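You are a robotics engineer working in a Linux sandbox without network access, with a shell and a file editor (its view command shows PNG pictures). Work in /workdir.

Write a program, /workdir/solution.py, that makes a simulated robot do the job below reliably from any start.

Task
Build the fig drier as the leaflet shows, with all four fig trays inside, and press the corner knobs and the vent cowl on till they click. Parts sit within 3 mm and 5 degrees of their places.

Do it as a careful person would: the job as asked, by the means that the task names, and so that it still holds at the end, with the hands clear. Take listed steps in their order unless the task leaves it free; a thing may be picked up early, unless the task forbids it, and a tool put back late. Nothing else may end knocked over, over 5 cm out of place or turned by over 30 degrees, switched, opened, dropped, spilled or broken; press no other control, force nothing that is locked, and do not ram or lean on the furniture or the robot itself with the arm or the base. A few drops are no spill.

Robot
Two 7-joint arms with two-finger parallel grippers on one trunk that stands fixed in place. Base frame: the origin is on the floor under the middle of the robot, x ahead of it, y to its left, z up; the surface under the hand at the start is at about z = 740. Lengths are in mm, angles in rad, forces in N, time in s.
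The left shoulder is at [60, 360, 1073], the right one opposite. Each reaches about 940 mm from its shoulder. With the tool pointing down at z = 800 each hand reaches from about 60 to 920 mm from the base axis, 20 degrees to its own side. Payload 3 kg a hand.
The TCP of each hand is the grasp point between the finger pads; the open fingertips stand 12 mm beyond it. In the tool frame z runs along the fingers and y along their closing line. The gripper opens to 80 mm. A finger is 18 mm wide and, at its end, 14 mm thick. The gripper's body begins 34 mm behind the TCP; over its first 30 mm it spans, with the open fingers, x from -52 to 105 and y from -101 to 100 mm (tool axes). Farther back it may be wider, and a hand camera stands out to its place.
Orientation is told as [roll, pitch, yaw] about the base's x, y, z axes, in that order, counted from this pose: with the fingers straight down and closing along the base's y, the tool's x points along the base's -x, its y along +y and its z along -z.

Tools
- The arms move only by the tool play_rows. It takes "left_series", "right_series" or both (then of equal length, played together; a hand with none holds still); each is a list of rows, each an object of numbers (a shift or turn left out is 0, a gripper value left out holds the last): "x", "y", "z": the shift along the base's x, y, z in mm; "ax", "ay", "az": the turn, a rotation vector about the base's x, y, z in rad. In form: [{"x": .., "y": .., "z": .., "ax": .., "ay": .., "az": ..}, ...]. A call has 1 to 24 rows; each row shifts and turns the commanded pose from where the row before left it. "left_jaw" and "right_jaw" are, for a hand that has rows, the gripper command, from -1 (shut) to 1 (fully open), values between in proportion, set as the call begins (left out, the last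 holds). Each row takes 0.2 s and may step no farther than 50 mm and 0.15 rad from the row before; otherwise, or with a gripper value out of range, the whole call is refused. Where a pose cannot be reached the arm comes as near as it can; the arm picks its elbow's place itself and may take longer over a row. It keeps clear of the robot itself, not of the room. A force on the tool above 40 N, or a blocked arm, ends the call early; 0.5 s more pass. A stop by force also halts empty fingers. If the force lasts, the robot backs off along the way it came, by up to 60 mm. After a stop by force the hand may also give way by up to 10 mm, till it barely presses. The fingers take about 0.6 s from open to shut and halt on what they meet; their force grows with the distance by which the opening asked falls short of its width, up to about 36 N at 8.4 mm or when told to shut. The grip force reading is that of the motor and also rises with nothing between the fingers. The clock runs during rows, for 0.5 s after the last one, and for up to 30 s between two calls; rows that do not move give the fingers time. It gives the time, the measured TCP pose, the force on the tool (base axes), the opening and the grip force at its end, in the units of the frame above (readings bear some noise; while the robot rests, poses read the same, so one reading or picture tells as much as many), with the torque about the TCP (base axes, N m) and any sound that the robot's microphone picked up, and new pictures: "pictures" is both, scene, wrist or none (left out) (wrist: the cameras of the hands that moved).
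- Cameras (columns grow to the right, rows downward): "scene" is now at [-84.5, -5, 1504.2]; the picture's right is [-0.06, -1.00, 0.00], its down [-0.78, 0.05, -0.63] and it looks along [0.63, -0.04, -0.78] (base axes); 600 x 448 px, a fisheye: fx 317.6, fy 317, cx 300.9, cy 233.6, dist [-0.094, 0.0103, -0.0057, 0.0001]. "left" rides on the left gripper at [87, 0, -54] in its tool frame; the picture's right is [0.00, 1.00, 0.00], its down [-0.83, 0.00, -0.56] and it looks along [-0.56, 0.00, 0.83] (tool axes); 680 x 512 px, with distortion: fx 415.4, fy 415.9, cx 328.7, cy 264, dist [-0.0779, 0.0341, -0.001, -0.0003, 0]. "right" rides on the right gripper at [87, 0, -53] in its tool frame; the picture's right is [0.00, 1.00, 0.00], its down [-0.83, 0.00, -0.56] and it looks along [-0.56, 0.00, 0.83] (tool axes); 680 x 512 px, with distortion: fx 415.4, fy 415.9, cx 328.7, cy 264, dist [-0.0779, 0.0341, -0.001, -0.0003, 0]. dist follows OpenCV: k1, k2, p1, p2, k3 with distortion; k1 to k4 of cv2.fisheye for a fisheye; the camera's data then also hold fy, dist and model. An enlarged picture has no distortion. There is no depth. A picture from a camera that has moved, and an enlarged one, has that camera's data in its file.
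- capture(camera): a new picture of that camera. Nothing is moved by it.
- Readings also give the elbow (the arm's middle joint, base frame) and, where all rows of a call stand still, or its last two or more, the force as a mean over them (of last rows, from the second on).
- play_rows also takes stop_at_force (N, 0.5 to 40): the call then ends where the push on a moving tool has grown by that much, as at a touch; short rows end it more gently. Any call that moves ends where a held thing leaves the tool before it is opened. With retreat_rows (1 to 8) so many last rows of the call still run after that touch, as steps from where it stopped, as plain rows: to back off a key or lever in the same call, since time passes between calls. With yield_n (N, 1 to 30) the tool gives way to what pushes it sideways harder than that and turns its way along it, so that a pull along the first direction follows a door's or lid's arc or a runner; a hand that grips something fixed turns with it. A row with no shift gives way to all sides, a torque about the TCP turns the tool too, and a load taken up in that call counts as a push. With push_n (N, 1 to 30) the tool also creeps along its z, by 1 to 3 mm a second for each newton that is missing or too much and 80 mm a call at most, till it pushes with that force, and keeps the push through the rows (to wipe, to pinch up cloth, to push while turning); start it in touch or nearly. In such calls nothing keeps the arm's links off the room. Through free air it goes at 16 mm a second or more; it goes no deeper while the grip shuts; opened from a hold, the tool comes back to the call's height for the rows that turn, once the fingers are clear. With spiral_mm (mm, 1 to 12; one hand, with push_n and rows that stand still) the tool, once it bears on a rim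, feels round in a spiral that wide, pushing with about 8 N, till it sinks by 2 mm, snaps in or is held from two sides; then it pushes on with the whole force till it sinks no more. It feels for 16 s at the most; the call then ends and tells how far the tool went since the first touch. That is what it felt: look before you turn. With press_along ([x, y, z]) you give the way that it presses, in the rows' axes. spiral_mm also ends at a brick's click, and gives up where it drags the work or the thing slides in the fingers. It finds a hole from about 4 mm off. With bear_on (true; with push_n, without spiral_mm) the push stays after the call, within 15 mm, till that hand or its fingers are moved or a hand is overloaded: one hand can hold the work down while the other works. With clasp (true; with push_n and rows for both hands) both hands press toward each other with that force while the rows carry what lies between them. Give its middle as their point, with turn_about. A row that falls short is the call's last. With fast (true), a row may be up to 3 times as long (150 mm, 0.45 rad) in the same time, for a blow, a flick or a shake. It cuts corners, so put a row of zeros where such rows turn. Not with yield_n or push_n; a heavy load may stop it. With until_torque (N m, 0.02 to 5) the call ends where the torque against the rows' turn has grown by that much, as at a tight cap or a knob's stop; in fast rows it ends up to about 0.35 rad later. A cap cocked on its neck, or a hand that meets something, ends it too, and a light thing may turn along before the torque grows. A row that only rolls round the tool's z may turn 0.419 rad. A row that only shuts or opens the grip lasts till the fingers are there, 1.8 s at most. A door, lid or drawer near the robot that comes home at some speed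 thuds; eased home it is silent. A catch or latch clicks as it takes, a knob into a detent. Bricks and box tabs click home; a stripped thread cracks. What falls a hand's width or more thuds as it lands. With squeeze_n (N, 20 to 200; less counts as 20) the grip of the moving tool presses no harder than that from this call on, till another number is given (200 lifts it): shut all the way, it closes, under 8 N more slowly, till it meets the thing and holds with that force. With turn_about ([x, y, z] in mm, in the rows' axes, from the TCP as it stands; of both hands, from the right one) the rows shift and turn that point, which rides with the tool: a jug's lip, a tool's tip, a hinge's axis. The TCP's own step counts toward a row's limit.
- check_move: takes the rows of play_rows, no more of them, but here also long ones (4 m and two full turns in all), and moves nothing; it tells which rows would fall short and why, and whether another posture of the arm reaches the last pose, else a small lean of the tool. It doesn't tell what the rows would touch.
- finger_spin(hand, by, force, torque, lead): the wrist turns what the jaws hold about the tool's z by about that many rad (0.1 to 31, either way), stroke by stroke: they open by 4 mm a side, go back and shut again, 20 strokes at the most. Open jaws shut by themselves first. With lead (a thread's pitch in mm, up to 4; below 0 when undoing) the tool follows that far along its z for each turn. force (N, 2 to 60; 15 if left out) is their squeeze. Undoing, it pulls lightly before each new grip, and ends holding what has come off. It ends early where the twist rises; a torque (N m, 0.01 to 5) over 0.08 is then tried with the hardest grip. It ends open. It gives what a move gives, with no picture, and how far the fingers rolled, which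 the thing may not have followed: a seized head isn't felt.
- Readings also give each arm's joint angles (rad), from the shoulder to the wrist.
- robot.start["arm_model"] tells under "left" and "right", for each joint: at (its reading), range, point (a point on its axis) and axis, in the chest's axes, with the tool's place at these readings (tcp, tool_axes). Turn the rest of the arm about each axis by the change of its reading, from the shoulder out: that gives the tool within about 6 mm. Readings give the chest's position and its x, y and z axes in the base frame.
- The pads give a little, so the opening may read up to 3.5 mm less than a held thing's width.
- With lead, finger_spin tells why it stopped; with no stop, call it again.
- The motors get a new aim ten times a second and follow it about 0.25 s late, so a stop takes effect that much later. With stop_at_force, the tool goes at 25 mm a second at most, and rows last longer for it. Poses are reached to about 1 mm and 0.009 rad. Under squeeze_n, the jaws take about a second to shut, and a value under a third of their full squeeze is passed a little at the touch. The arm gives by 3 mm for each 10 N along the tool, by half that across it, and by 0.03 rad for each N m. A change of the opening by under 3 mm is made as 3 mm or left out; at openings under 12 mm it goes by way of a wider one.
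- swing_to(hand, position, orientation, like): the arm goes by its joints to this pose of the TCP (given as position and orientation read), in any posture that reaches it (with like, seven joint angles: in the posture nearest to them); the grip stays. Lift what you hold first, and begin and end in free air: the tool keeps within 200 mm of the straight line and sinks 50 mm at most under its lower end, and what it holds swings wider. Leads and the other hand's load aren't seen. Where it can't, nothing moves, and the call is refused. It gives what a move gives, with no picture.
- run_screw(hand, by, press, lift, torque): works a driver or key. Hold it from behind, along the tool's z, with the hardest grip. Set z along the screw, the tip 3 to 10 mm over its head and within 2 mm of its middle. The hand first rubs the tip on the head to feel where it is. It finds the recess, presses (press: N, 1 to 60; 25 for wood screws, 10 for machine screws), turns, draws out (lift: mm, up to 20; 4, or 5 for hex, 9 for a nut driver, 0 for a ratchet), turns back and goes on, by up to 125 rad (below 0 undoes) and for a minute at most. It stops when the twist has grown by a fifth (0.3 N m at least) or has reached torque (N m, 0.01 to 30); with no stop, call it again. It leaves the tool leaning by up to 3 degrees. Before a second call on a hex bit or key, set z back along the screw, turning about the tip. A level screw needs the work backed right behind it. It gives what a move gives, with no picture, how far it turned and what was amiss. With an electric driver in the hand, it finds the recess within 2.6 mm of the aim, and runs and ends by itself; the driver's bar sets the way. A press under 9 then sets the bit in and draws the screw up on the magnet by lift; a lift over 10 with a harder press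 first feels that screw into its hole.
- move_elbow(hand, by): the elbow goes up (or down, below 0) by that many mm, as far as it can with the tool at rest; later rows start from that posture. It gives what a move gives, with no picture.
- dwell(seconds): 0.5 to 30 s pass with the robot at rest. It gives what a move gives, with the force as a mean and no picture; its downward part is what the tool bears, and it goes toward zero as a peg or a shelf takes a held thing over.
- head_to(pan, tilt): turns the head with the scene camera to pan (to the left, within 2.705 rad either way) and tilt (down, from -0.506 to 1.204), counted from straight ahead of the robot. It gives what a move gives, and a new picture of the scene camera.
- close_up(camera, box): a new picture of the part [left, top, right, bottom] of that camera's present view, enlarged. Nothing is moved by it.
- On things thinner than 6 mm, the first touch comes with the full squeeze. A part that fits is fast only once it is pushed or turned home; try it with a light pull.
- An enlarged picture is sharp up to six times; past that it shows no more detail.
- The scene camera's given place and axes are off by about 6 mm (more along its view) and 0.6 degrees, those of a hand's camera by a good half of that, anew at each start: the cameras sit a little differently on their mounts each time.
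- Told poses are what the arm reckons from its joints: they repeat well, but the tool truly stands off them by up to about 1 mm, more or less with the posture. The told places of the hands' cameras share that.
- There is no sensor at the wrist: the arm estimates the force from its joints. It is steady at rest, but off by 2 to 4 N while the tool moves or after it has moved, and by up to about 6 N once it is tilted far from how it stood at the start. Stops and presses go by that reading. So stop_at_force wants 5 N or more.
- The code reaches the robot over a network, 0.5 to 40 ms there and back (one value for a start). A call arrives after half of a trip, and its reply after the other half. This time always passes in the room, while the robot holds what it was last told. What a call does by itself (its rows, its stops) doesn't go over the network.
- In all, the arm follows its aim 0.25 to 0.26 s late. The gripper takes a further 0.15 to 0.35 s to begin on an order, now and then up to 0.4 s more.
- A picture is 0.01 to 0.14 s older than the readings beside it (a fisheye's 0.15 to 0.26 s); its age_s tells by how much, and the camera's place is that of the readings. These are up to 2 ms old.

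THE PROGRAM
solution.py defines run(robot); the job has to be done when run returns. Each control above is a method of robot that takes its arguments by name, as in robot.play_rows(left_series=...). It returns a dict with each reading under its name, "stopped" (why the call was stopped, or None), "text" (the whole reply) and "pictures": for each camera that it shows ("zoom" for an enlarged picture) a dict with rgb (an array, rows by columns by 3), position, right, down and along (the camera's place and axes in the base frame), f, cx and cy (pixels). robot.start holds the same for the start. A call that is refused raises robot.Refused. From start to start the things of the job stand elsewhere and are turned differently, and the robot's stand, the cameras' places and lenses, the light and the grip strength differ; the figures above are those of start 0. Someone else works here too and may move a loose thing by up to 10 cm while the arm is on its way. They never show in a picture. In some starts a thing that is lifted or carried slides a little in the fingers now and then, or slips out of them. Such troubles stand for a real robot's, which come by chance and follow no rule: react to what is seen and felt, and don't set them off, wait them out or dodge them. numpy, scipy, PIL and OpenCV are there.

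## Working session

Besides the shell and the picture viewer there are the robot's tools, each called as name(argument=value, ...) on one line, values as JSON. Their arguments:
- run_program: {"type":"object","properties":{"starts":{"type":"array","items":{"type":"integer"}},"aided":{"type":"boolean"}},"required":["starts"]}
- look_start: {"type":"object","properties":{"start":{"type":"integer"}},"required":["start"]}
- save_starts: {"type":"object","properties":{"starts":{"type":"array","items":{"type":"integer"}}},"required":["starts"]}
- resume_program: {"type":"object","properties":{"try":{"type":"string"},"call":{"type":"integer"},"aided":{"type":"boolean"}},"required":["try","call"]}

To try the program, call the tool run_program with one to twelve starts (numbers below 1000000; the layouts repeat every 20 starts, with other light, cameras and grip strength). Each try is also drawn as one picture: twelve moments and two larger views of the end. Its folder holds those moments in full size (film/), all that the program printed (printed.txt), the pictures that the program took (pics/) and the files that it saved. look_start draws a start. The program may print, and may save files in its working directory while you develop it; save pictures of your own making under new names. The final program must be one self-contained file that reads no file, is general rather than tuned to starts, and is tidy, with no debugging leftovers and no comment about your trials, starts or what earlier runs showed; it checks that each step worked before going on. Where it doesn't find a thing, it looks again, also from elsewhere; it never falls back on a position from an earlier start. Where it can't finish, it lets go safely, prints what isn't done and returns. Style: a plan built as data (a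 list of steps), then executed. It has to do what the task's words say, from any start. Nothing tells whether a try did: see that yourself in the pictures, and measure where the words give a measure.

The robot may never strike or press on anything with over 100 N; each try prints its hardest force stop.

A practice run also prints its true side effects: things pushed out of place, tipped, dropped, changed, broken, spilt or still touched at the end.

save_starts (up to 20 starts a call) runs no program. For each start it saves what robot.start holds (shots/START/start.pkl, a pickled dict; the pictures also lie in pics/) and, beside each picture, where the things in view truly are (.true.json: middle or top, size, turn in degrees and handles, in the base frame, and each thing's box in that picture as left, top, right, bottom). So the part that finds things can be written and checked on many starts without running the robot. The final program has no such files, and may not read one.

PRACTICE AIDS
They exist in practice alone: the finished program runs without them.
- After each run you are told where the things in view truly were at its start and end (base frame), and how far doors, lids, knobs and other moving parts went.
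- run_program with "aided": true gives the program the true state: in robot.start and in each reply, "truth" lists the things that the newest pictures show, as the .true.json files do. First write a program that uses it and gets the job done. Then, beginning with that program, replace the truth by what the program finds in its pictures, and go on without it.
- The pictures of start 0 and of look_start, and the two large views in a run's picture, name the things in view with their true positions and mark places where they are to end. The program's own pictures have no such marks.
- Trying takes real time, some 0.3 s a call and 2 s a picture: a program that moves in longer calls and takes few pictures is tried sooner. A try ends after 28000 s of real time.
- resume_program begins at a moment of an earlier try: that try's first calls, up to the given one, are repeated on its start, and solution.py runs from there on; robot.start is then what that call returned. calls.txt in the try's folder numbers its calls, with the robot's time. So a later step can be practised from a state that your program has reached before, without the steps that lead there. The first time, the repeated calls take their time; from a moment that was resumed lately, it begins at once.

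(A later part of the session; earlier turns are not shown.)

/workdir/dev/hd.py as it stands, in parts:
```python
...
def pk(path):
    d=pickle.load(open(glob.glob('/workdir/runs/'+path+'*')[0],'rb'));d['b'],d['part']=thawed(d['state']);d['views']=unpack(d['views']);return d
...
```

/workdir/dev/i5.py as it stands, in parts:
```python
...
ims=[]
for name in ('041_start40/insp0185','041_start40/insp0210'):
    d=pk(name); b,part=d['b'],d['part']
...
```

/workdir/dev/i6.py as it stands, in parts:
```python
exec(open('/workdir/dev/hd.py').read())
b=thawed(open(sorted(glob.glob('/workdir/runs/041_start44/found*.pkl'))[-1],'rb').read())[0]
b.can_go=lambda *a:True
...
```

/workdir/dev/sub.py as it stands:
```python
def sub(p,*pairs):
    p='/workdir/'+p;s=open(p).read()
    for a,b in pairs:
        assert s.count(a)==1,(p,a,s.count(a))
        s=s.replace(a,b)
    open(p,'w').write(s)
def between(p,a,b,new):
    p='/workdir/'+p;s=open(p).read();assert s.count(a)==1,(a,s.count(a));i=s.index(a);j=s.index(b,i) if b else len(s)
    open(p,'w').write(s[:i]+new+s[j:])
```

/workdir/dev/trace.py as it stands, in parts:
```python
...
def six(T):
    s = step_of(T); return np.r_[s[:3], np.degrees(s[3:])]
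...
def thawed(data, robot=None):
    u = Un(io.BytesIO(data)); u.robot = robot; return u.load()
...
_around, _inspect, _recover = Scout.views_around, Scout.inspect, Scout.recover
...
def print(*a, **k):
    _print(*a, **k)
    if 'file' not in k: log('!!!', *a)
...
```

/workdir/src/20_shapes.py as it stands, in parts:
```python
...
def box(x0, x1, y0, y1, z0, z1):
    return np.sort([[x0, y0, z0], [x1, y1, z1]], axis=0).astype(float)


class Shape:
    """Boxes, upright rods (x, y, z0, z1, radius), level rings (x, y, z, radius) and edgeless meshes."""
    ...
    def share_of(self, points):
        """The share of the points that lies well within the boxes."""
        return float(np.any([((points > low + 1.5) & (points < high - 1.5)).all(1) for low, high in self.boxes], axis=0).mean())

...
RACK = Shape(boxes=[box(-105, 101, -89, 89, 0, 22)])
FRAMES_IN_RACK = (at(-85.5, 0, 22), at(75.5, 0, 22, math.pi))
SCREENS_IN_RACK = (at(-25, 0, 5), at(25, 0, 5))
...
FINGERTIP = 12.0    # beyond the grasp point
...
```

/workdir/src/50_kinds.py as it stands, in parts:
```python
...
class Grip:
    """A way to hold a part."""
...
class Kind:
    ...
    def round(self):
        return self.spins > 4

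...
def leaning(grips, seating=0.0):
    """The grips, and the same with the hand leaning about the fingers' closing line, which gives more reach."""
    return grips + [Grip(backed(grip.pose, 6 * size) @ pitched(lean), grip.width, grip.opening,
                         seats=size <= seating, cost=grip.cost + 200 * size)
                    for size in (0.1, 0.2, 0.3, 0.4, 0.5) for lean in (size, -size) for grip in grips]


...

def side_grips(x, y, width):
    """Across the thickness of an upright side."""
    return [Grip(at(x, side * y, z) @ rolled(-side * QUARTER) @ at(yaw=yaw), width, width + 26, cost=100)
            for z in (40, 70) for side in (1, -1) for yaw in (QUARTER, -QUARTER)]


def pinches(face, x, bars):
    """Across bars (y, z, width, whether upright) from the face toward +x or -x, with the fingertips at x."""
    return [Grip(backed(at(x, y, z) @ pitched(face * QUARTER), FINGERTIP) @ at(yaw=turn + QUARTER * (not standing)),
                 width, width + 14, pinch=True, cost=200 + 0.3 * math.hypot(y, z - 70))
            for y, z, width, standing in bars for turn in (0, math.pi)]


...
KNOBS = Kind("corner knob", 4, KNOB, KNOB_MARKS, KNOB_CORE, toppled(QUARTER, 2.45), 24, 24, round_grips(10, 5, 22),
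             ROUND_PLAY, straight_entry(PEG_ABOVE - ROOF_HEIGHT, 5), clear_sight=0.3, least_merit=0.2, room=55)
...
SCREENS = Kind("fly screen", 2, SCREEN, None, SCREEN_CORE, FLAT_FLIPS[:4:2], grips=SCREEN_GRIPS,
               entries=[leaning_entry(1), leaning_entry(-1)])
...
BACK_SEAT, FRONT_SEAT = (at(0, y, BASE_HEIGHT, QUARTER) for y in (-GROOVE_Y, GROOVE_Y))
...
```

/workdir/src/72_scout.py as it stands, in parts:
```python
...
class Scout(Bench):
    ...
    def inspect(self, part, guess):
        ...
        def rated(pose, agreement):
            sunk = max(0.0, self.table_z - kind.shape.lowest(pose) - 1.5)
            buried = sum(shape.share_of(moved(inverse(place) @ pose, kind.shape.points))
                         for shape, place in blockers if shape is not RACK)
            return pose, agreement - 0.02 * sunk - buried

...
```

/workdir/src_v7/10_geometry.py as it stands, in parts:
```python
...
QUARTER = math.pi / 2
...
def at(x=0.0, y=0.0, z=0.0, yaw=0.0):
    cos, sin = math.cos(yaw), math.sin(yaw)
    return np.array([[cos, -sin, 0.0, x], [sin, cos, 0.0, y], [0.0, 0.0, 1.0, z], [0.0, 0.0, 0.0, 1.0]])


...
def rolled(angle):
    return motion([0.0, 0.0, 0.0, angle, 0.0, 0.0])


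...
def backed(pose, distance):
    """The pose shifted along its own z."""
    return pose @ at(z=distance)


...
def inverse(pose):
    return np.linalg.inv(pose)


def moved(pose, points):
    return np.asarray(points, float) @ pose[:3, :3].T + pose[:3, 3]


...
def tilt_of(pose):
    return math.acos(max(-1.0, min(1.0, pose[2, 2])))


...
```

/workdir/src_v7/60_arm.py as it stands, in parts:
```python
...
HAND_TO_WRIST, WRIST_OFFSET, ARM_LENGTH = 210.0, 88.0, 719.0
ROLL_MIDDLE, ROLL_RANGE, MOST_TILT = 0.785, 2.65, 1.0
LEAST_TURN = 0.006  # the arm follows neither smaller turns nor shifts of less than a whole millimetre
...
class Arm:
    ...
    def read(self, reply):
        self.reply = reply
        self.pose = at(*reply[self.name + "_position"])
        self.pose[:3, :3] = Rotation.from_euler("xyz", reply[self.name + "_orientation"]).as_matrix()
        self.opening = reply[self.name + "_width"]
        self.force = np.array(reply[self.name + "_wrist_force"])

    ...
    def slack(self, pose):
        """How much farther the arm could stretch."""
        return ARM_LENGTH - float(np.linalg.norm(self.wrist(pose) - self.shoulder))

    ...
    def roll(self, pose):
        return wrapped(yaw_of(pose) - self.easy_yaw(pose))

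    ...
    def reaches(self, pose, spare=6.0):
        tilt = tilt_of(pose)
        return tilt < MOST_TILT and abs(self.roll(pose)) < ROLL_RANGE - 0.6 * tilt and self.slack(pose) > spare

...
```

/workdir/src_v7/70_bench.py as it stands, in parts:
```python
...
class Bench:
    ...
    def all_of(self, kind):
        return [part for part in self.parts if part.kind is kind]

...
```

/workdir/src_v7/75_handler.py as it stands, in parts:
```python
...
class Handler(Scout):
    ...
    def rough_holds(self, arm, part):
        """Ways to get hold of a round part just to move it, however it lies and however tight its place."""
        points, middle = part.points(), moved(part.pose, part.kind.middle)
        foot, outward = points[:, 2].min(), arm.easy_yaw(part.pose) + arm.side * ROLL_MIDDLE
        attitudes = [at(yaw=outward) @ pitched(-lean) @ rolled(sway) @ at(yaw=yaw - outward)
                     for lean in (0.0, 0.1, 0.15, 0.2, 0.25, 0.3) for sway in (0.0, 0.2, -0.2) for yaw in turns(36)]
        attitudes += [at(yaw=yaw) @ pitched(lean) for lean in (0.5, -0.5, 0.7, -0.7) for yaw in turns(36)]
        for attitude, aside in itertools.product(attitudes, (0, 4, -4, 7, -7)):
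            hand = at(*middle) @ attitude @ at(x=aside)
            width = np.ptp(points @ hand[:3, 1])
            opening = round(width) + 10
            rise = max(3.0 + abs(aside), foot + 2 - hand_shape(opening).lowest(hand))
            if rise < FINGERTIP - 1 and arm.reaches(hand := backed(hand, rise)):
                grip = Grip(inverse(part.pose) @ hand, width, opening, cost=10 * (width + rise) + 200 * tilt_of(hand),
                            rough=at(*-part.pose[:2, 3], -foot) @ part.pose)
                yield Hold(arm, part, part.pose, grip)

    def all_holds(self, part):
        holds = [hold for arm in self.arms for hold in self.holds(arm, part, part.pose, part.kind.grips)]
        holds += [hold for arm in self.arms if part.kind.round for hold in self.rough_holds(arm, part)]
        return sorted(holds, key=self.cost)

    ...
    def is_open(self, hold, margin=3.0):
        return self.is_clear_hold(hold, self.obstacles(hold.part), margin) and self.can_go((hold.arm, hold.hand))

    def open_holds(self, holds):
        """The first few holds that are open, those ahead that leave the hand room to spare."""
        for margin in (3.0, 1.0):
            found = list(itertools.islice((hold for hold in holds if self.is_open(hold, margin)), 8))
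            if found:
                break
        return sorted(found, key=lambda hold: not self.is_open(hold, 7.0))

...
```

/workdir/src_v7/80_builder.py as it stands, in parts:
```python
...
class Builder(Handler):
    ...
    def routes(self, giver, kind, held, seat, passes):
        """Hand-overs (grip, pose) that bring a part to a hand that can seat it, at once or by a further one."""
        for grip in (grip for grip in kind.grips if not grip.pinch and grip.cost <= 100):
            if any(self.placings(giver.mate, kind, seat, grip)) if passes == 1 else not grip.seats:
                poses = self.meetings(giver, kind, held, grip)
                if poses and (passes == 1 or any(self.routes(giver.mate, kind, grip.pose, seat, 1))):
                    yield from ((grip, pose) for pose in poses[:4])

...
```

View /workdir/pics/m.png

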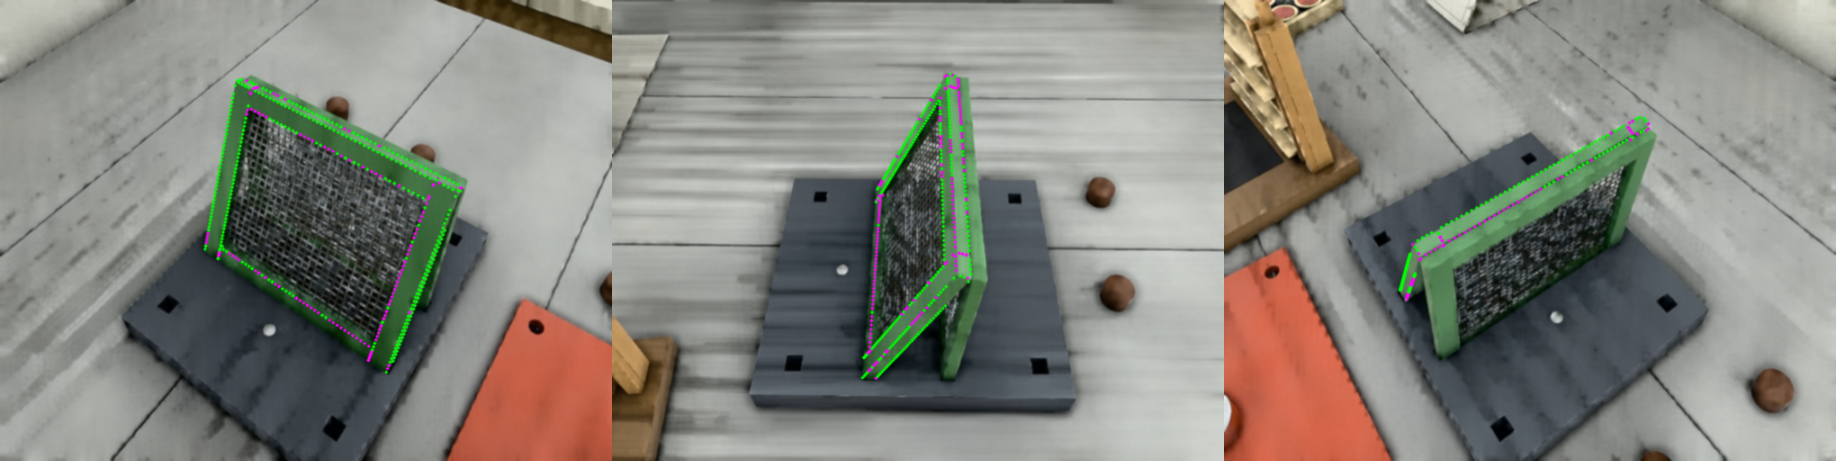

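```bash
cd /workdir; python3 - <<'E'
exec(open('dev/sub.py').read())
sub('src/20_shapes.py',('''FRAMES_IN_RACK = (''','''SLOTTED_RACK = Shape(meshes=[box(x0, x1, -89, 89, 0, 22) for x0, x1 in ((-105, -30), (-20, 20), (30, 101))])
FRAMES_IN_RACK = ('''))
sub('src/72_scout.py',('''            buried = sum(shape.share_of(moved(inverse(place) @ pose, kind.shape.points))
                         for shape, place in blockers if shape is not RACK)
''','''            buried = sum((SLOTTED_RACK if shape is RACK else shape).share_of(moved(inverse(place) @ pose, kind.shape.points))
                         for shape, place in blockers)
'''))
between('src/50_kinds.py','def side_grips','def pinches','''def side_grips(x, y, width):
    """Across the thickness of an upright side: to take it from the other hand, or from where it leans on something."""
    def across(heights, spare, cost):
        return [Grip(at(x, side * y, z) @ rolled(-side * QUARTER) @ at(yaw=yaw), width, width + spare, cost=cost)
                for z in heights for side in (1, -1) for yaw in (QUARTER, -QUARTER)]

    return across((40, 70), 26, 100) + leaning(across((50, 65, 90), 9, 250))


''')
sub('src/60_arm.py',('0.785, 2.65, 1.0','0.785, 2.65, 1.2'))
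sub('src/75_handler.py',('for lean in (0.5, -0.5, 0.7, -0.7) for yaw','for lean in (0.5, -0.5, 0.75, -0.75) for yaw'),
('''            if rise < FINGERTIP - 1 and arm.reaches(hand := backed(hand, rise)):
''','''            if rise < FINGERTIP - 1 and arm.reaches(hand := backed(hand, rise), 3):
'''))
E
cat > dev/i7.py <<'E'
exec(open('/workdir/dev/hd.py').read())
b=thawed(open(sorted(glob.glob('/workdir/runs/041_start44/found*.pkl'))[-1],'rb').read())[0]
b.can_go=lambda *a:True
part=[p for p in b.all_of(KNOBS) if p.holder is None][0]
for x,y in ((920.4,-597),(925,-597),(925,-610),(930,-620)):
    part.pose=at(x,y,740)
    H=b.open_holds(b.all_holds(part)); print(x,y,len(H),[(round(tilt_of(h.hand),2),round(h.arm.slack(h.hand)),np.round(inverse(h.grip.pose)@(0,0,10,1))[:3]) for h in H[:3]])
for name in ('041_start40/insp0185','041_start40/insp0210','041_start40/insp0238'):
    d=pk(name); b,part=d['b'],d['part']; b.views_around=lambda *a:d['views']; b.can_go=lambda *a:True
    print(_inspect(b,part,d['guess']),moved(part.pose,SCREENS.middle),np.degrees(tilt_of(part.pose)))
    t=time.time()
    for m in (3,1):
      for h in b.all_holds(part):
        if b.is_open(h,m): print('  ',m,h.arm.name,SCREENS.grips.index(h.grip),h.grip.pinch,six(h.grip.pose)[:3],round(tilt_of(h.hand),2),round(h.arm.roll(h.hand),2),[any(b.routes(h.arm,SCREENS,h.grip.pose,BACK_SEAT,n)) for n in (1,2)])
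    print(time.time()-t)
E
python3 dev/i7.py
```

```text
920.4 -597 0 []
925 -597 0 []
925 -610 0 []
930 -620 0 []
True [ 836.6  -305.81  822.49] 22.976322812211734
   3 right 0 False [  0.   0. 140.] 0.4 -0.83 [False, True]
   3 right 1 False [  0.   0. 140.] 0.4 -0.83 [False, True]
   3 right 12 False [  0.    0.  140.6] 0.41 -0.85 [False, True]
   3 right 13 False [  0.    0.  140.6] 0.41 -0.85 [False, True]
   3 right 2 False [  0.  15. 140.] 0.4 -0.83 [False, True]
   3 right 3 False [  0. -15. 140.] 0.4 -0.83 [False, True]
   3 right 1 False [  0.   0. 140.] 0.4 2.32 [False, True]
   3 right 0 False [  0.   0. 140.] 0.4 2.32 [False, True]
   3 right 6 False [  0.    0.  140.6] 0.41 -0.81 [False, True]
   3 right 7 False [  0.    0.  140.6] 0.41 -0.81 [False, True]
   3 right 24 False [  0.    0.  141.2] 0.44 -0.87 [False, True]
   3 right 25 False [  0.    0.  141.2] 0.44 -0.87 [False, True]
   3 right 7 False [  0.    0.  140.6] 0.41 2.3 [False, True]
   3 right 6 False [  0.    0.  140.6] 0.41 2.3 [False, True]
   3 right 14 False [  0.   15.  140.6] 0.41 -0.85 [False, True]
   3 right 15 False [  0.  -15.  140.6] 0.41 -0.85 [False, True]
   3 right 8 False [  0.   15.  140.6] 0.41 -0.81 [False, True]
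   3 right 9 False [  0.  -15.  140.6] 0.41 -0.81 [False, True]
   3 right 4 False [  0.  30. 140.] 0.4 -0.83 [False, True]
   3 right 5 False [  0. -30. 140.] 0.4 -0.83 [False, True]
   3 right 36 False [  0.    0.  141.8] 0.49 -0.89 [False, True]
   3 right 37 False [  0.    0.  141.8] 0.49 -0.89 [False, True]
   3 right 19 False [  0.    0.  141.2] 0.44 2.28 [False, True]
   3 right 18 False [  0.    0.  141.2] 0.44 2.28 [False, True]
   3 right 26 False [  0.   15.  141.2] 0.44 -0.87 [False, True]
   3 right 27 False [  0.  -15.  141.2] 0.44 -0.87 [False, True]
   3 right 10 False [  0.   30.  140.6] 0.41 -0.81 [False, True]
   3 right 11 False [  0.  -30.  140.6] 0.41 -0.81 [False, True]
   3 right 16 False [  0.   30.  140.6] 0.41 -0.85 [False, True]
   3 right 17 False [  0.  -30.  140.6] 0.41 -0.85 [False, True]
   3 right 13 False [  0.    0.  140.6] 0.41 2.34 [False, True]
   3 right 12 False [  0.    0.  140.6] 0.41 2.34 [False, True]
   3 right 31 False [  0.    0.  141.8] 0.49 2.25 [False, True]
   3 right 30 False [  0.    0.  141.8] 0.49 2.25 [False, True]
   3 right 48 False [  0.    0.  142.4] 0.56 -0.91 [False, True]
   3 right 49 False [  0.    0.  142.4] 0.56 -0.91 [False, True]
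   3 right 38 False [  0.   15.  141.8] 0.49 -0.89 [False, True]
   3 right 39 False [  0.  -15.  141.8] 0.49 -0.89 [False, True]
   3 right 28 False [  0.   30.  141.2] 0.44 -0.87 [False, True]
   3 right 29 False [  0.  -30.  141.2] 0.44 -0.87 [False, True]
   3 right 43 False [  0.    0.  142.4] 0.56 2.23 [False, True]
   3 right 42 False [  0.    0.  142.4] 0.56 2.23 [False, True]
   3 right 22 False [  0.   30.  141.2] 0.45 -0.79 [False, True]
   3 right 23 False [  0.  -30.  141.2] 0.45 -0.79 [False, True]
   3 right 50 False [  0.   15.  142.4] 0.56 -0.91 [False, True]
   3 right 51 False [  0.  -15.  142.4] 0.56 -0.91 [False, True]
   3 right 33 False [  0.  -15.  141.8] 0.49 2.26 [False, True]
   3 right 32 False [  0.   15.  141.8] 0.49 2.26 [False, True]
   3 right 40 False [  0.   30.  141.8] 0.49 -0.89 [False, True]
   3 right 41 False [  0.  -30.  141.8] 0.49 -0.89 [False, True]
   3 right 21 False [  0.  -15.  141.2] 0.44 2.28 [False, True]
   3 right 20 False [  0.   15.  141.2] 0.44 2.28 [False, True]
   3 right 55 False [  0.   0. 143.] 0.63 2.21 [False, True]
   3 right 54 False [  0.   0. 143.] 0.63 2.21 [False, True]
   3 right 9 False [  0.  -15.  140.6] 0.41 2.3 [False, True]
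   3 right 8 False [  0.   15.  140.6] 0.41 2.3 [False, True]
   3 right 45 False [  0.  -15.  142.4] 0.56 2.24 [False, True]
   3 right 44 False [  0.   15.  142.4] 0.56 2.24 [False, True]
   3 right 60 False [  0.  15. 143.] 0.63 -0.93 [False, True]
   3 right 61 False [  0. -15. 143.] 0.63 -0.93 [False, True]
   3 right 3 False [  0. -15. 140.] 0.4 2.32 [False, True]
   3 right 2 False [  0.  15. 140.] 0.4 2.32 [False, True]
   3 right 52 False [  0.   30.  142.4] 0.56 -0.91 [False, True]
   3 right 53 False [  0.  -30.  142.4] 0.56 -0.91 [False, True]
   3 right 57 False [  0. -15. 143.] 0.63 2.21 [False, True]
   3 right 56 False [  0.  15. 143.] 0.63 2.21 [False, True]
   3 right 62 False [  0.  30. 143.] 0.63 -0.93 [False, True]
   3 right 63 False [  0. -30. 143.] 0.63 -0.93 [False, True]
   3 right 59 False [  0. -30. 143.] 0.63 2.21 [False, True]
   3 right 58 False [  0.  30. 143.] 0.63 2.21 [False, True]
   3 right 47 False [  0.  -30.  142.4] 0.56 2.24 [False, True]
   3 right 46 False [  0.   30.  142.4] 0.56 2.24 [False, True]
   3 right 35 False [  0.  -30.  141.8] 0.49 2.26 [False, True]
   3 right 34 False [  0.   30.  141.8] 0.49 2.26 [False, True]
   3 right 23 False [  0.  -30.  141.2] 0.44 2.28 [False, True]
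   3 right 22 False [  0.   30.  141.2] 0.44 2.28 [False, True]
   3 right 11 False [  0.  -30.  140.6] 0.41 2.3 [False, True]
   3 right 10 False [  0.   30.  140.6] 0.41 2.3 [False, True]
   1 right 0 False [  0.   0. 140.] 0.4 -0.83 [False, True]
   1 right 1 False [  0.   0. 140.] 0.4 -0.83 [False, True]
   1 right 12 False [  0.    0.  140.6] 0.41 -0.85 [False, True]
   1 right 13 False [  0.    0.  140.6] 0.41 -0.85 [False, True]
   1 right 2 False [  0.  15. 140.] 0.4 -0.83 [False, True]
   1 right 3 False [  0. -15. 140.] 0.4 -0.83 [False, True]
   1 right 1 False [  0.   0. 140.] 0.4 2.32 [False, True]
   1 right 0 False [  0.   0. 140.] 0.4 2.32 [False, True]
   1 right 6 False [  0.    0.  140.6] 0.41 -0.81 [False, True]
   1 right 7 False [  0.    0.  140.6] 0.41 -0.81 [False, True]
   1 right 24 False [  0.    0.  141.2] 0.44 -0.87 [False, True]
   1 right 25 False [  0.    0.  141.2] 0.44 -0.87 [False, True]
   1 right 7 False [  0.    0.  140.6] 0.41 2.3 [False, True]
   1 right 6 False [  0.    0.  140.6] 0.41 2.3 [False, True]
   1 right 14 False [  0.   15.  140.6] 0.41 -0.85 [False, True]
   1 right 15 False [  0.  -15.  140.6] 0.41 -0.85 [False, True]
   1 right 8 False [  0.   15.  140.6] 0.41 -0.81 [False, True]
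   1 right 9 False [  0.  -15.  140.6] 0.41 -0.81 [False, True]
   1 right 4 False [  0.  30. 140.] 0.4 -0.83 [False, True]
   1 right 5 False [  0. -30. 140.] 0.4 -0.83 [False, True]
   1 right 36 False [  0.    0.  141.8] 0.49 -0.89 [False, True]
   1 right 37 False [  0.    0.  141.8] 0.49 -0.89 [False, True]
   1 right 19 False [  0.    0.  141.2] 0.44 2.28 [False, True]
   1 right 18 False [  0.    0.  141.2] 0.44 2.28 [False, True]
   1 right 26 False [  0.   15.  141.2] 0.44 -0.87 [False, True]
   1 right 27 False [  0.  -15.  141.2] 0.44 -0.87 [False, True]
   1 right 10 False [  0.   30.  140.6] 0.41 -0.81 [False, True]
   1 right 11 False [  0.  -30.  140.6] 0.41 -0.81 [False, True]
   1 right 16 False [  0.   30.  140.6] 0.41 -0.85 [False, True]
   1 right 17 False [  0.  -30.  140.6] 0.41 -0.85 [False, True]
   1 right 13 False [  0.    0.  140.6] 0.41 2.34 [False, True]
   1 right 12 False [  0.    0.  140.6] 0.41 2.34 [False, True]
   1 right 31 False [  0.    0.  141.8] 0.49 2.25 [False, True]
   1 right 30 False [  0.    0.  141.8] 0.49 2.25 [False, True]
   1 right 48 False [  0.    0.  142.4] 0.56 -0.91 [False, True]
   1 right 49 False [  0.    0.  142.4] 0.56 -0.91 [False, True]
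   1 right 38 False [  0.   15.  141.8] 0.49 -0.89 [False, True]
   1 right 39 False [  0.  -15.  141.8] 0.49 -0.89 [False, True]
   1 right 28 False [  0.   30.  141.2] 0.44 -0.87 [False, True]
   1 right 29 False [  0.  -30.  141.2] 0.44 -0.87 [False, True]
   1 right 43 False [  0.    0.  142.4] 0.56 2.23 [False, True]
   1 right 42 False [  0.    0.  142.4] 0.56 2.23 [False, True]
   1 right 22 False [  0.   30.  141.2] 0.45 -0.79 [False, True]
   1 right 23 False [  0.  -30.  141.2] 0.45 -0.79 [False, True]
   1 right 50 False [  0.   15.  142.4] 0.56 -0.91 [False, True]
   1 right 51 False [  0.  -15.  142.4] 0.56 -0.91 [False, True]
   1 right 33 False [  0.  -15.  141.8] 0.49 2.26 [False, True]
   1 right 32 False [  0.   15.  141.8] 0.49 2.26 [False, True]
   1 right 40 False [  0.   30.  141.8] 0.49 -0.89 [False, True]
   1 right 41 False [  0.  -30.  141.8] 0.49 -0.89 [False, True]
   1 right 21 False [  0.  -15.  141.2] 0.44 2.28 [False, True]
   1 right 20 False [  0.   15.  141.2] 0.44 2.28 [False, True]
   1 right 55 False [  0.   0. 143.] 0.63 2.21 [False, True]
   1 right 54 False [  0.   0. 143.] 0.63 2.21 [False, True]
   1 right 9 False [  0.  -15.  140.6] 0.41 2.3 [False, True]
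   1 right 8 False [  0.   15.  140.6] 0.41 2.3 [False, True]
   1 right 45 False [  0.  -15.  142.4] 0.56 2.24 [False, True]
   1 right 44 False [  0.   15.  142.4] 0.56 2.24 [False, True]
   1 right 60 False [  0.  15. 143.] 0.63 -0.93 [False, True]
   1 right 61 False [  0. -15. 143.] 0.63 -0.93 [False, True]
   1 right 3 False [  0. -15. 140.] 0.4 2.32 [False, True]
   1 right 2 False [  0.  15. 140.] 0.4 2.32 [False, True]
   1 right 52 False [  0.   30.  142.4] 0.56 -0.91 [False, True]
   1 right 53 False [  0.  -30.  142.4] 0.56 -0.91 [False, True]
   1 right 57 False [  0. -15. 143.] 0.63 2.21 [False, True]
   1 right 56 False [  0.  15. 143.] 0.63 2.21 [False, True]
   1 right 62 False [  0.  30. 143.] 0.63 -0.93 [False, True]
   1 right 63 False [  0. -30. 143.] 0.63 -0.93 [False, True]
   1 right 59 False [  0. -30. 143.] 0.63 2.21 [False, True]
   1 right 58 False [  0.  30. 143.] 0.63 2.21 [False, True]
   1 right 47 False [  0.  -30.  142.4] 0.56 2.24 [False, True]
   1 right 46 False [  0.   30.  142.4] 0.56 2.24 [False, True]
   1 right 35 False [  0.  -30.  141.8] 0.49 2.26 [False, True]
   1 right 34 False [  0.   30.  141.8] 0.49 2.26 [False, True]
   1 right 23 False [  0.  -30.  141.2] 0.44 2.28 [False, True]
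   1 right 22 False [  0.   30.  141.2] 0.44 2.28 [False, True]
   1 right 11 False [  0.  -30.  140.6] 0.41 2.3 [False, True]
   1 right 10 False [  0.   30.  140.6] 0.41 2.3 [False, True]
3.695714235305786
True [ 837.51 -304.88  823.21] 21.958855445771704
   3 right 1 False [  0.   0. 140.] 0.38 2.31 [False, True]
   3 right 0 False [  0.   0. 140.] 0.38 2.31 [False, True]
   3 right 7 False [  0.    0.  140.6] 0.4 2.3 [False, True]
   3 right 6 False [  0.    0.  140.6] 0.4 2.3 [False, True]
   3 right 4 False [  0.  30. 140.] 0.38 -0.83 [False, True]
   3 right 5 False [  0. -30. 140.] 0.38 -0.83 [False, True]
   3 right 19 False [  0.    0.  141.2] 0.43 2.28 [False, True]
   3 right 18 False [  0.    0.  141.2] 0.43 2.28 [False, True]
   3 right 10 False [  0.   30.  140.6] 0.4 -0.81 [False, True]
   3 right 11 False [  0.  -30.  140.6] 0.4 -0.81 [False, True]
   3 right 16 False [  0.   30.  140.6] 0.4 -0.85 [False, True]
   3 right 17 False [  0.  -30.  140.6] 0.4 -0.85 [False, True]
   3 right 31 False [  0.    0.  141.8] 0.48 2.26 [False, True]
   3 right 30 False [  0.    0.  141.8] 0.48 2.26 [False, True]
   3 right 13 False [  0.    0.  140.6] 0.4 2.33 [False, True]
   3 right 12 False [  0.    0.  140.6] 0.4 2.33 [False, True]
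   3 right 28 False [  0.   30.  141.2] 0.43 -0.87 [False, True]
   3 right 29 False [  0.  -30.  141.2] 0.43 -0.87 [False, True]
   3 right 22 False [  0.   30.  141.2] 0.43 -0.79 [False, True]
   3 right 23 False [  0.  -30.  141.2] 0.43 -0.79 [False, True]
   3 right 43 False [  0.    0.  142.4] 0.55 2.24 [False, True]
   3 right 42 False [  0.    0.  142.4] 0.55 2.24 [False, True]
   3 right 40 False [  0.   30.  141.8] 0.48 -0.89 [False, True]
   3 right 41 False [  0.  -30.  141.8] 0.48 -0.89 [False, True]
   3 right 33 False [  0.  -15.  141.8] 0.48 2.26 [False, True]
   3 right 32 False [  0.   15.  141.8] 0.48 2.26 [False, True]
   3 right 21 False [  0.  -15.  141.2] 0.43 2.28 [False, True]
   3 right 20 False [  0.   15.  141.2] 0.43 2.28 [False, True]
   3 right 55 False [  0.   0. 143.] 0.62 2.22 [False, True]
   3 right 54 False [  0.   0. 143.] 0.62 2.22 [False, True]
   3 right 9 False [  0.  -15.  140.6] 0.4 2.3 [False, True]
   3 right 8 False [  0.   15.  140.6] 0.4 2.3 [False, True]
   3 right 45 False [  0.  -15.  142.4] 0.55 2.24 [False, True]
   3 right 44 False [  0.   15.  142.4] 0.55 2.24 [False, True]
   3 right 60 False [  0.  15. 143.] 0.62 -0.93 [False, True]
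   3 right 61 False [  0. -15. 143.] 0.62 -0.93 [False, True]
   3 right 0 False [  0.   0. 140.] 0.38 -0.83 [False, True]
   3 right 1 False [  0.   0. 140.] 0.38 -0.83 [False, True]
   3 right 52 False [  0.   30.  142.4] 0.55 -0.91 [False, True]
   3 right 53 False [  0.  -30.  142.4] 0.55 -0.91 [False, True]
   3 right 3 False [  0. -15. 140.] 0.38 2.32 [False, True]
   3 right 2 False [  0.  15. 140.] 0.38 2.32 [False, True]
   3 right 57 False [  0. -15. 143.] 0.62 2.22 [False, True]
   3 right 56 False [  0.  15. 143.] 0.62 2.22 [False, True]
   3 right 12 False [  0.    0.  140.6] 0.4 -0.85 [False, True]
   3 right 13 False [  0.    0.  140.6] 0.4 -0.85 [False, True]
   3 right 62 False [  0.  30. 143.] 0.62 -0.93 [False, True]
   3 right 63 False [  0. -30. 143.] 0.62 -0.93 [False, True]
   3 right 2 False [  0.  15. 140.] 0.38 -0.83 [False, True]
   3 right 3 False [  0. -15. 140.] 0.38 -0.83 [False, True]
   3 right 6 False [  0.    0.  140.6] 0.4 -0.81 [False, True]
   3 right 7 False [  0.    0.  140.6] 0.4 -0.81 [False, True]
   3 right 24 False [  0.    0.  141.2] 0.43 -0.87 [False, True]
   3 right 25 False [  0.    0.  141.2] 0.43 -0.87 [False, True]
   3 right 14 False [  0.   15.  140.6] 0.4 -0.85 [False, True]
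   3 right 15 False [  0.  -15.  140.6] 0.4 -0.85 [False, True]
   3 right 8 False [  0.   15.  140.6] 0.4 -0.81 [False, True]
   3 right 9 False [  0.  -15.  140.6] 0.4 -0.81 [False, True]
   3 right 59 False [  0. -30. 143.] 0.62 2.22 [False, True]
   3 right 58 False [  0.  30. 143.] 0.62 2.22 [False, True]
   3 right 36 False [  0.    0.  141.8] 0.48 -0.88 [False, True]
   3 right 37 False [  0.    0.  141.8] 0.48 -0.88 [False, True]
   3 right 26 False [  0.   15.  141.2] 0.43 -0.87 [False, True]
   3 right 27 False [  0.  -15.  141.2] 0.43 -0.87 [False, True]
   3 right 47 False [  0.  -30.  142.4] 0.55 2.24 [False, True]
   3 right 46 False [  0.   30.  142.4] 0.55 2.24 [False, True]
   3 right 35 False [  0.  -30.  141.8] 0.48 2.26 [False, True]
   3 right 34 False [  0.   30.  141.8] 0.48 2.26 [False, True]
   3 right 48 False [  0.    0.  142.4] 0.55 -0.9 [False, True]
   3 right 49 False [  0.    0.  142.4] 0.55 -0.9 [False, True]
   3 right 23 False [  0.  -30.  141.2] 0.43 2.28 [False, True]
   3 right 22 False [  0.   30.  141.2] 0.43 2.28 [False, True]
   3 right 38 False [  0.   15.  141.8] 0.48 -0.89 [False, True]
   3 right 39 False [  0.  -15.  141.8] 0.48 -0.89 [False, True]
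   3 right 11 False [  0.  -30.  140.6] 0.4 2.3 [False, True]
   3 right 10 False [  0.   30.  140.6] 0.4 2.3 [False, True]
   3 right 50 False [  0.   15.  142.4] 0.55 -0.9 [False, True]
   3 right 51 False [  0.  -15.  142.4] 0.55 -0.9 [False, True]
   1 right 1 False [  0.   0. 140.] 0.38 2.31 [False, True]
   1 right 0 False [  0.   0. 140.] 0.38 2.31 [False, True]
   1 right 7 False [  0.    0.  140.6] 0.4 2.3 [False, True]
   1 right 6 False [  0.    0.  140.6] 0.4 2.3 [False, True]
   1 right 4 False [  0.  30. 140.] 0.38 -0.83 [False, True]
   1 right 5 False [  0. -30. 140.] 0.38 -0.83 [False, True]
   1 right 19 False [  0.    0.  141.2] 0.43 2.28 [False, True]
   1 right 18 False [  0.    0.  141.2] 0.43 2.28 [False, True]
   1 right 10 False [  0.   30.  140.6] 0.4 -0.81 [False, True]
   1 right 11 False [  0.  -30.  140.6] 0.4 -0.81 [False, True]
   1 right 16 False [  0.   30.  140.6] 0.4 -0.85 [False, True]
   1 right 17 False [  0.  -30.  140.6] 0.4 -0.85 [False, True]
   1 right 31 False [  0.    0.  141.8] 0.48 2.26 [False, True]
   1 right 30 False [  0.    0.  141.8] 0.48 2.26 [False, True]
   1 right 13 False [  0.    0.  140.6] 0.4 2.33 [False, True]
   1 right 12 False [  0.    0.  140.6] 0.4 2.33 [False, True]
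   1 right 28 False [  0.   30.  141.2] 0.43 -0.87 [False, True]
   1 right 29 False [  0.  -30.  141.2] 0.43 -0.87 [False, True]
   1 right 22 False [  0.   30.  141.2] 0.43 -0.79 [False, True]
   1 right 23 False [  0.  -30.  141.2] 0.43 -0.79 [False, True]
   1 right 43 False [  0.    0.  142.4] 0.55 2.24 [False, True]
   1 right 42 False [  0.    0.  142.4] 0.55 2.24 [False, True]
   1 right 40 False [  0.   30.  141.8] 0.48 -0.89 [False, True]
   1 right 41 False [  0.  -30.  141.8] 0.48 -0.89 [False, True]
   1 right 33 False [  0.  -15.  141.8] 0.48 2.26 [False, True]
   1 right 32 False [  0.   15.  141.8] 0.48 2.26 [False, True]
   1 right 21 False [  0.  -15.  141.2] 0.43 2.28 [False, True]
   1 right 20 False [  0.   15.  141.2] 0.43 2.28 [False, True]
   1 right 55 False [  0.   0. 143.] 0.62 2.22 [False, True]
   1 right 54 False [  0.   0. 143.] 0.62 2.22 [False, True]
   1 right 9 False [  0.  -15.  140.6] 0.4 2.3 [False, True]
   1 right 8 False [  0.   15.  140.6] 0.4 2.3 [False, True]
   1 right 45 False [  0.  -15.  142.4] 0.55 2.24 [False, True]
   1 right 44 False [  0.   15.  142.4] 0.55 2.24 [False, True]
   1 right 60 False [  0.  15. 143.] 0.62 -0.93 [False, True]
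   1 right 61 False [  0. -15. 143.] 0.62 -0.93 [False, True]
   1 right 0 False [  0.   0. 140.] 0.38 -0.83 [False, True]
   1 right 1 False [  0.   0. 140.] 0.38 -0.83 [False, True]
   1 right 52 False [  0.   30.  142.4] 0.55 -0.91 [False, True]
   1 right 53 False [  0.  -30.  142.4] 0.55 -0.91 [False, True]
   1 right 3 False [  0. -15. 140.] 0.38 2.32 [False, True]
   1 right 2 False [  0.  15. 140.] 0.38 2.32 [False, True]
   1 right 57 False [  0. -15. 143.] 0.62 2.22 [False, True]
   1 right 56 False [  0.  15. 143.] 0.62 2.22 [False, True]
   1 right 12 False [  0.    0.  140.6] 0.4 -0.85 [False, True]
   1 right 13 False [  0.    0.  140.6] 0.4 -0.85 [False, True]
   1 right 62 False [  0.  30. 143.] 0.62 -0.93 [False, True]
   1 right 63 False [  0. -30. 143.] 0.62 -0.93 [False, True]
   1 right 2 False [  0.  15. 140.] 0.38 -0.83 [False, True]
   1 right 3 False [  0. -15. 140.] 0.38 -0.83 [False, True]
   1 right 6 False [  0.    0.  140.6] 0.4 -0.81 [False, True]
   1 right 7 False [  0.    0.  140.6] 0.4 -0.81 [False, True]
   1 right 24 False [  0.    0.  141.2] 0.43 -0.87 [False, True]
   1 right 25 False [  0.    0.  141.2] 0.43 -0.87 [False, True]
   1 right 14 False [  0.   15.  140.6] 0.4 -0.85 [False, True]
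   1 right 15 False [  0.  -15.  140.6] 0.4 -0.85 [False, True]
   1 right 8 False [  0.   15.  140.6] 0.4 -0.81 [False, True]
   1 right 9 False [  0.  -15.  140.6] 0.4 -0.81 [False, True]
   1 right 59 False [  0. -30. 143.] 0.62 2.22 [False, True]
   1 right 58 False [  0.  30. 143.] 0.62 2.22 [False, True]
   1 right 36 False [  0.    0.  141.8] 0.48 -0.88 [False, True]
   1 right 37 False [  0.    0.  141.8] 0.48 -0.88 [False, True]
   1 right 26 False [  0.   15.  141.2] 0.43 -0.87 [False, True]
   1 right 27 False [  0.  -15.  141.2] 0.43 -0.87 [False, True]
   1 right 47 False [  0.  -30.  142.4] 0.55 2.24 [False, True]
   1 right 46 False [  0.   30.  142.4] 0.55 2.24 [False, True]
   1 right 35 False [  0.  -30.  141.8] 0.48 2.26 [False, True]
   1 right 34 False [  0.   30.  141.8] 0.48 2.26 [False, True]
   1 right 48 False [  0.    0.  142.4] 0.55 -0.9 [False, True]
   1 right 49 False [  0.    0.  142.4] 0.55 -0.9 [False, True]
   1 right 23 False [  0.  -30.  141.2] 0.43 2.28 [False, True]
   1 right 22 False [  0.   30.  141.2] 0.43 2.28 [False, True]
   1 right 38 False [  0.   15.  141.8] 0.48 -0.89 [False, True]
   1 right 39 False [  0.  -15.  141.8] 0.48 -0.89 [False, True]
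   1 right 11 False [  0.  -30.  140.6] 0.4 2.3 [False, True]
   1 right 10 False [  0.   30.  140.6] 0.4 2.3 [False, True]
   1 right 50 False [  0.   15.  142.4] 0.55 -0.9 [False, True]
   1 right 51 False [  0.  -15.  142.4] 0.55 -0.9 [False, True]
3.3246052265167236
True [ 837.36 -302.67  823.17] 20.17266746211975
   3 right 0 False [  0.   0. 140.] 0.35 -0.83 [False, True]
   3 right 1 False [  0.   0. 140.] 0.35 -0.83 [False, True]
   3 right 12 False [  0.    0.  140.6] 0.36 -0.85 [False, True]
   3 right 13 False [  0.    0.  140.6] 0.36 -0.85 [False, True]
   3 right 6 False [  0.    0.  140.6] 0.37 -0.82 [False, True]
   3 right 7 False [  0.    0.  140.6] 0.37 -0.82 [False, True]
   3 right 24 False [  0.    0.  141.2] 0.4 -0.87 [False, True]
   3 right 25 False [  0.    0.  141.2] 0.4 -0.87 [False, True]
   3 right 14 False [  0.   15.  140.6] 0.36 -0.85 [False, True]
   3 right 15 False [  0.  -15.  140.6] 0.36 -0.85 [False, True]
   3 right 8 False [  0.   15.  140.6] 0.37 -0.82 [False, True]
   3 right 9 False [  0.  -15.  140.6] 0.37 -0.82 [False, True]
   3 right 4 False [  0.  30. 140.] 0.35 -0.84 [False, True]
   3 right 5 False [  0. -30. 140.] 0.35 -0.84 [False, True]
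   3 right 37 False [  0.    0.  141.8] 0.46 -0.89 [False, True]
   3 right 36 False [  0.    0.  141.8] 0.46 -0.89 [False, True]
   3 right 26 False [  0.   15.  141.2] 0.4 -0.87 [False, True]
   3 right 27 False [  0.  -15.  141.2] 0.4 -0.87 [False, True]
   3 right 10 False [  0.   30.  140.6] 0.37 -0.82 [False, True]
   3 right 11 False [  0.  -30.  140.6] 0.37 -0.82 [False, True]
   3 right 16 False [  0.   30.  140.6] 0.36 -0.85 [False, True]
   3 right 17 False [  0.  -30.  140.6] 0.36 -0.85 [False, True]
   3 right 48 False [  0.    0.  142.4] 0.52 -0.9 [False, True]
   3 right 49 False [  0.    0.  142.4] 0.52 -0.9 [False, True]
   3 right 39 False [  0.  -15.  141.8] 0.46 -0.89 [False, True]
   3 right 38 False [  0.   15.  141.8] 0.46 -0.89 [False, True]
   3 right 28 False [  0.   30.  141.2] 0.4 -0.87 [False, True]
   3 right 29 False [  0.  -30.  141.2] 0.4 -0.87 [False, True]
   3 right 22 False [  0.   30.  141.2] 0.4 -0.8 [False, True]
   3 right 23 False [  0.  -30.  141.2] 0.4 -0.8 [False, True]
   3 right 50 False [  0.   15.  142.4] 0.52 -0.91 [False, True]
   3 right 51 False [  0.  -15.  142.4] 0.52 -0.91 [False, True]
   3 right 41 False [  0.  -30.  141.8] 0.46 -0.89 [False, True]
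   3 right 40 False [  0.   30.  141.8] 0.46 -0.89 [False, True]
   3 right 33 False [  0.  -15.  141.8] 0.46 2.26 [False, True]
   3 right 32 False [  0.   15.  141.8] 0.46 2.26 [False, True]
   3 right 21 False [  0.  -15.  141.2] 0.4 2.27 [False, True]
   3 right 20 False [  0.   15.  141.2] 0.4 2.27 [False, True]
   3 right 55 False [  0.   0. 143.] 0.6 2.22 [False, True]
   3 right 54 False [  0.   0. 143.] 0.6 2.22 [False, True]
   3 right 9 False [  0.  -15.  140.6] 0.36 2.29 [False, True]
   3 right 8 False [  0.   15.  140.6] 0.36 2.29 [False, True]
   3 right 45 False [  0.  -15.  142.4] 0.52 2.24 [False, True]
   3 right 44 False [  0.   15.  142.4] 0.52 2.24 [False, True]
   3 right 60 False [  0.  15. 143.] 0.6 -0.92 [False, True]
   3 right 61 False [  0. -15. 143.] 0.6 -0.92 [False, True]
   3 right 52 False [  0.   30.  142.4] 0.52 -0.91 [False, True]
   3 right 53 False [  0.  -30.  142.4] 0.52 -0.91 [False, True]
   3 right 3 False [  0. -15. 140.] 0.35 2.31 [False, True]
   3 right 2 False [  0.  15. 140.] 0.35 2.31 [False, True]
   3 right 57 False [  0. -15. 143.] 0.6 2.22 [False, True]
   3 right 56 False [  0.  15. 143.] 0.6 2.22 [False, True]
   3 right 62 False [  0.  30. 143.] 0.6 -0.93 [False, True]
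   3 right 63 False [  0. -30. 143.] 0.6 -0.93 [False, True]
   3 right 2 False [  0.  15. 140.] 0.35 -0.83 [False, True]
   3 right 3 False [  0. -15. 140.] 0.35 -0.83 [False, True]
   3 right 1 False [  0.   0. 140.] 0.35 2.31 [False, True]
   3 right 0 False [  0.   0. 140.] 0.35 2.31 [False, True]
   3 right 7 False [  0.    0.  140.6] 0.36 2.29 [False, True]
   3 right 6 False [  0.    0.  140.6] 0.36 2.29 [False, True]
   3 right 59 False [  0. -30. 143.] 0.6 2.22 [False, True]
   3 right 58 False [  0.  30. 143.] 0.6 2.22 [False, True]
   3 right 19 False [  0.    0.  141.2] 0.4 2.27 [False, True]
   3 right 18 False [  0.    0.  141.2] 0.4 2.27 [False, True]
   3 right 47 False [  0.  -30.  142.4] 0.52 2.24 [False, True]
   3 right 46 False [  0.   30.  142.4] 0.52 2.24 [False, True]
   3 right 35 False [  0.  -30.  141.8] 0.46 2.26 [False, True]
   3 right 34 False [  0.   30.  141.8] 0.46 2.26 [False, True]
   3 right 31 False [  0.    0.  141.8] 0.46 2.25 [False, True]
   3 right 30 False [  0.    0.  141.8] 0.46 2.25 [False, True]
   3 right 13 False [  0.    0.  140.6] 0.37 2.33 [False, True]
   3 right 12 False [  0.    0.  140.6] 0.37 2.33 [False, True]
   3 right 23 False [  0.  -30.  141.2] 0.4 2.27 [False, True]
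   3 right 22 False [  0.   30.  141.2] 0.4 2.27 [False, True]
   3 right 11 False [  0.  -30.  140.6] 0.36 2.29 [False, True]
   3 right 10 False [  0.   30.  140.6] 0.36 2.29 [False, True]
   3 right 43 False [  0.    0.  142.4] 0.52 2.24 [False, True]
   3 right 42 False [  0.    0.  142.4] 0.52 2.24 [False, True]
   1 right 0 False [  0.   0. 140.] 0.35 -0.83 [False, True]
   1 right 1 False [  0.   0. 140.] 0.35 -0.83 [False, True]
   1 right 12 False [  0.    0.  140.6] 0.36 -0.85 [False, True]
   1 right 13 False [  0.    0.  140.6] 0.36 -0.85 [False, True]
   1 right 6 False [  0.    0.  140.6] 0.37 -0.82 [False, True]
   1 right 7 False [  0.    0.  140.6] 0.37 -0.82 [False, True]
   1 right 24 False [  0.    0.  141.2] 0.4 -0.87 [False, True]
   1 right 25 False [  0.    0.  141.2] 0.4 -0.87 [False, True]
   1 right 14 False [  0.   15.  140.6] 0.36 -0.85 [False, True]
   1 right 15 False [  0.  -15.  140.6] 0.36 -0.85 [False, True]
   1 right 8 False [  0.   15.  140.6] 0.37 -0.82 [False, True]
   1 right 9 False [  0.  -15.  140.6] 0.37 -0.82 [False, True]
   1 right 4 False [  0.  30. 140.] 0.35 -0.84 [False, True]
   1 right 5 False [  0. -30. 140.] 0.35 -0.84 [False, True]
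   1 right 37 False [  0.    0.  141.8] 0.46 -0.89 [False, True]
   1 right 36 False [  0.    0.  141.8] 0.46 -0.89 [False, True]
   1 right 26 False [  0.   15.  141.2] 0.4 -0.87 [False, True]
   1 right 27 False [  0.  -15.  141.2] 0.4 -0.87 [False, True]
   1 right 10 False [  0.   30.  140.6] 0.37 -0.82 [False, True]
   1 right 11 False [  0.  -30.  140.6] 0.37 -0.82 [False, True]
   1 right 16 False [  0.   30.  140.6] 0.36 -0.85 [False, True]
   1 right 17 False [  0.  -30.  140.6] 0.36 -0.85 [False, True]
   1 right 48 False [  0.    0.  142.4] 0.52 -0.9 [False, True]
   1 right 49 False [  0.    0.  142.4] 0.52 -0.9 [False, True]
   1 right 39 False [  0.  -15.  141.8] 0.46 -0.89 [False, True]
   1 right 38 False [  0.   15.  141.8] 0.46 -0.89 [False, True]
   1 right 28 False [  0.   30.  141.2] 0.4 -0.87 [False, True]
   1 right 29 False [  0.  -30.  141.2] 0.4 -0.87 [False, True]
   1 right 22 False [  0.   30.  141.2] 0.4 -0.8 [False, True]
   1 right 23 False [  0.  -30.  141.2] 0.4 -0.8 [False, True]
   1 right 50 False [  0.   15.  142.4] 0.52 -0.91 [False, True]
   1 right 51 False [  0.  -15.  142.4] 0.52 -0.91 [False, True]
   1 right 41 False [  0.  -30.  141.8] 0.46 -0.89 [False, True]
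   1 right 40 False [  0.   30.  141.8] 0.46 -0.89 [False, True]
   1 right 33 False [  0.  -15.  141.8] 0.46 2.26 [False, True]
   1 right 32 False [  0.   15.  141.8] 0.46 2.26 [False, True]
   1 right 21 False [  0.  -15.  141.2] 0.4 2.27 [False, True]
   1 right 20 False [  0.   15.  141.2] 0.4 2.27 [False, True]
   1 right 55 False [  0.   0. 143.] 0.6 2.22 [False, True]
   1 right 54 False [  0.   0. 143.] 0.6 2.22 [False, True]
   1 right 9 False [  0.  -15.  140.6] 0.36 2.29 [False, True]
   1 right 8 False [  0.   15.  140.6] 0.36 2.29 [False, True]
   1 right 45 False [  0.  -15.  142.4] 0.52 2.24 [False, True]
   1 right 44 False [  0.   15.  142.4] 0.52 2.24 [False, True]
   1 right 60 False [  0.  15. 143.] 0.6 -0.92 [False, True]
   1 right 61 False [  0. -15. 143.] 0.6 -0.92 [False, True]
   1 right 52 False [  0.   30.  142.4] 0.52 -0.91 [False, True]
   1 right 53 False [  0.  -30.  142.4] 0.52 -0.91 [False, True]
   1 right 3 False [  0. -15. 140.] 0.35 2.31 [False, True]
   1 right 2 False [  0.  15. 140.] 0.35 2.31 [False, True]
   1 right 57 False [  0. -15. 143.] 0.6 2.22 [False, True]
   1 right 56 False [  0.  15. 143.] 0.6 2.22 [False, True]
   1 right 62 False [  0.  30. 143.] 0.6 -0.93 [False, True]
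   1 right 63 False [  0. -30. 143.] 0.6 -0.93 [False, True]
   1 right 2 False [  0.  15. 140.] 0.35 -0.83 [False, True]
   1 right 3 False [  0. -15. 140.] 0.35 -0.83 [False, True]
   1 right 1 False [  0.   0. 140.] 0.35 2.31 [False, True]
   1 right 0 False [  0.   0. 140.] 0.35 2.31 [False, True]
   1 right 7 False [  0.    0.  140.6] 0.36 2.29 [False, True]
   1 right 6 False [  0.    0.  140.6] 0.36 2.29 [False, True]
   1 right 59 False [  0. -30. 143.] 0.6 2.22 [False, True]
   1 right 58 False [  0.  30. 143.] 0.6 2.22 [False, True]
   1 right 19 False [  0.    0.  141.2] 0.4 2.27 [False, True]
   1 right 18 False [  0.    0.  141.2] 0.4 2.27 [False, True]
   1 right 47 False [  0.  -30.  142.4] 0.52 2.24 [False, True]
   1 right 46 False [  0.   30.  142.4] 0.52 2.24 [False, True]
   1 right 35 False [  0.  -30.  141.8] 0.46 2.26 [False, True]
   1 right 34 False [  0.   30.  141.8] 0.46 2.26 [False, True]
   1 right 31 False [  0.    0.  141.8] 0.46 2.25 [False, True]
   1 right 30 False [  0.    0.  141.8] 0.46 2.25 [False, True]
   1 right 13 False [  0.    0.  140.6] 0.37 2.33 [False, True]
   1 right 12 False [  0.    0.  140.6] 0.37 2.33 [False, True]
   1 right 23 False [  0.  -30.  141.2] 0.4 2.27 [False, True]
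   1 right 22 False [  0.   30.  141.2] 0.4 2.27 [False, True]
   1 right 11 False [  0.  -30.  140.6] 0.36 2.29 [False, True]
   1 right 10 False [  0.   30.  140.6] 0.36 2.29 [False, True]
   1 right 43 False [  0.    0.  142.4] 0.52 2.24 [False, True]
   1 right 42 False [  0.    0.  142.4] 0.52 2.24 [False, True]
3.8444881439208984
```

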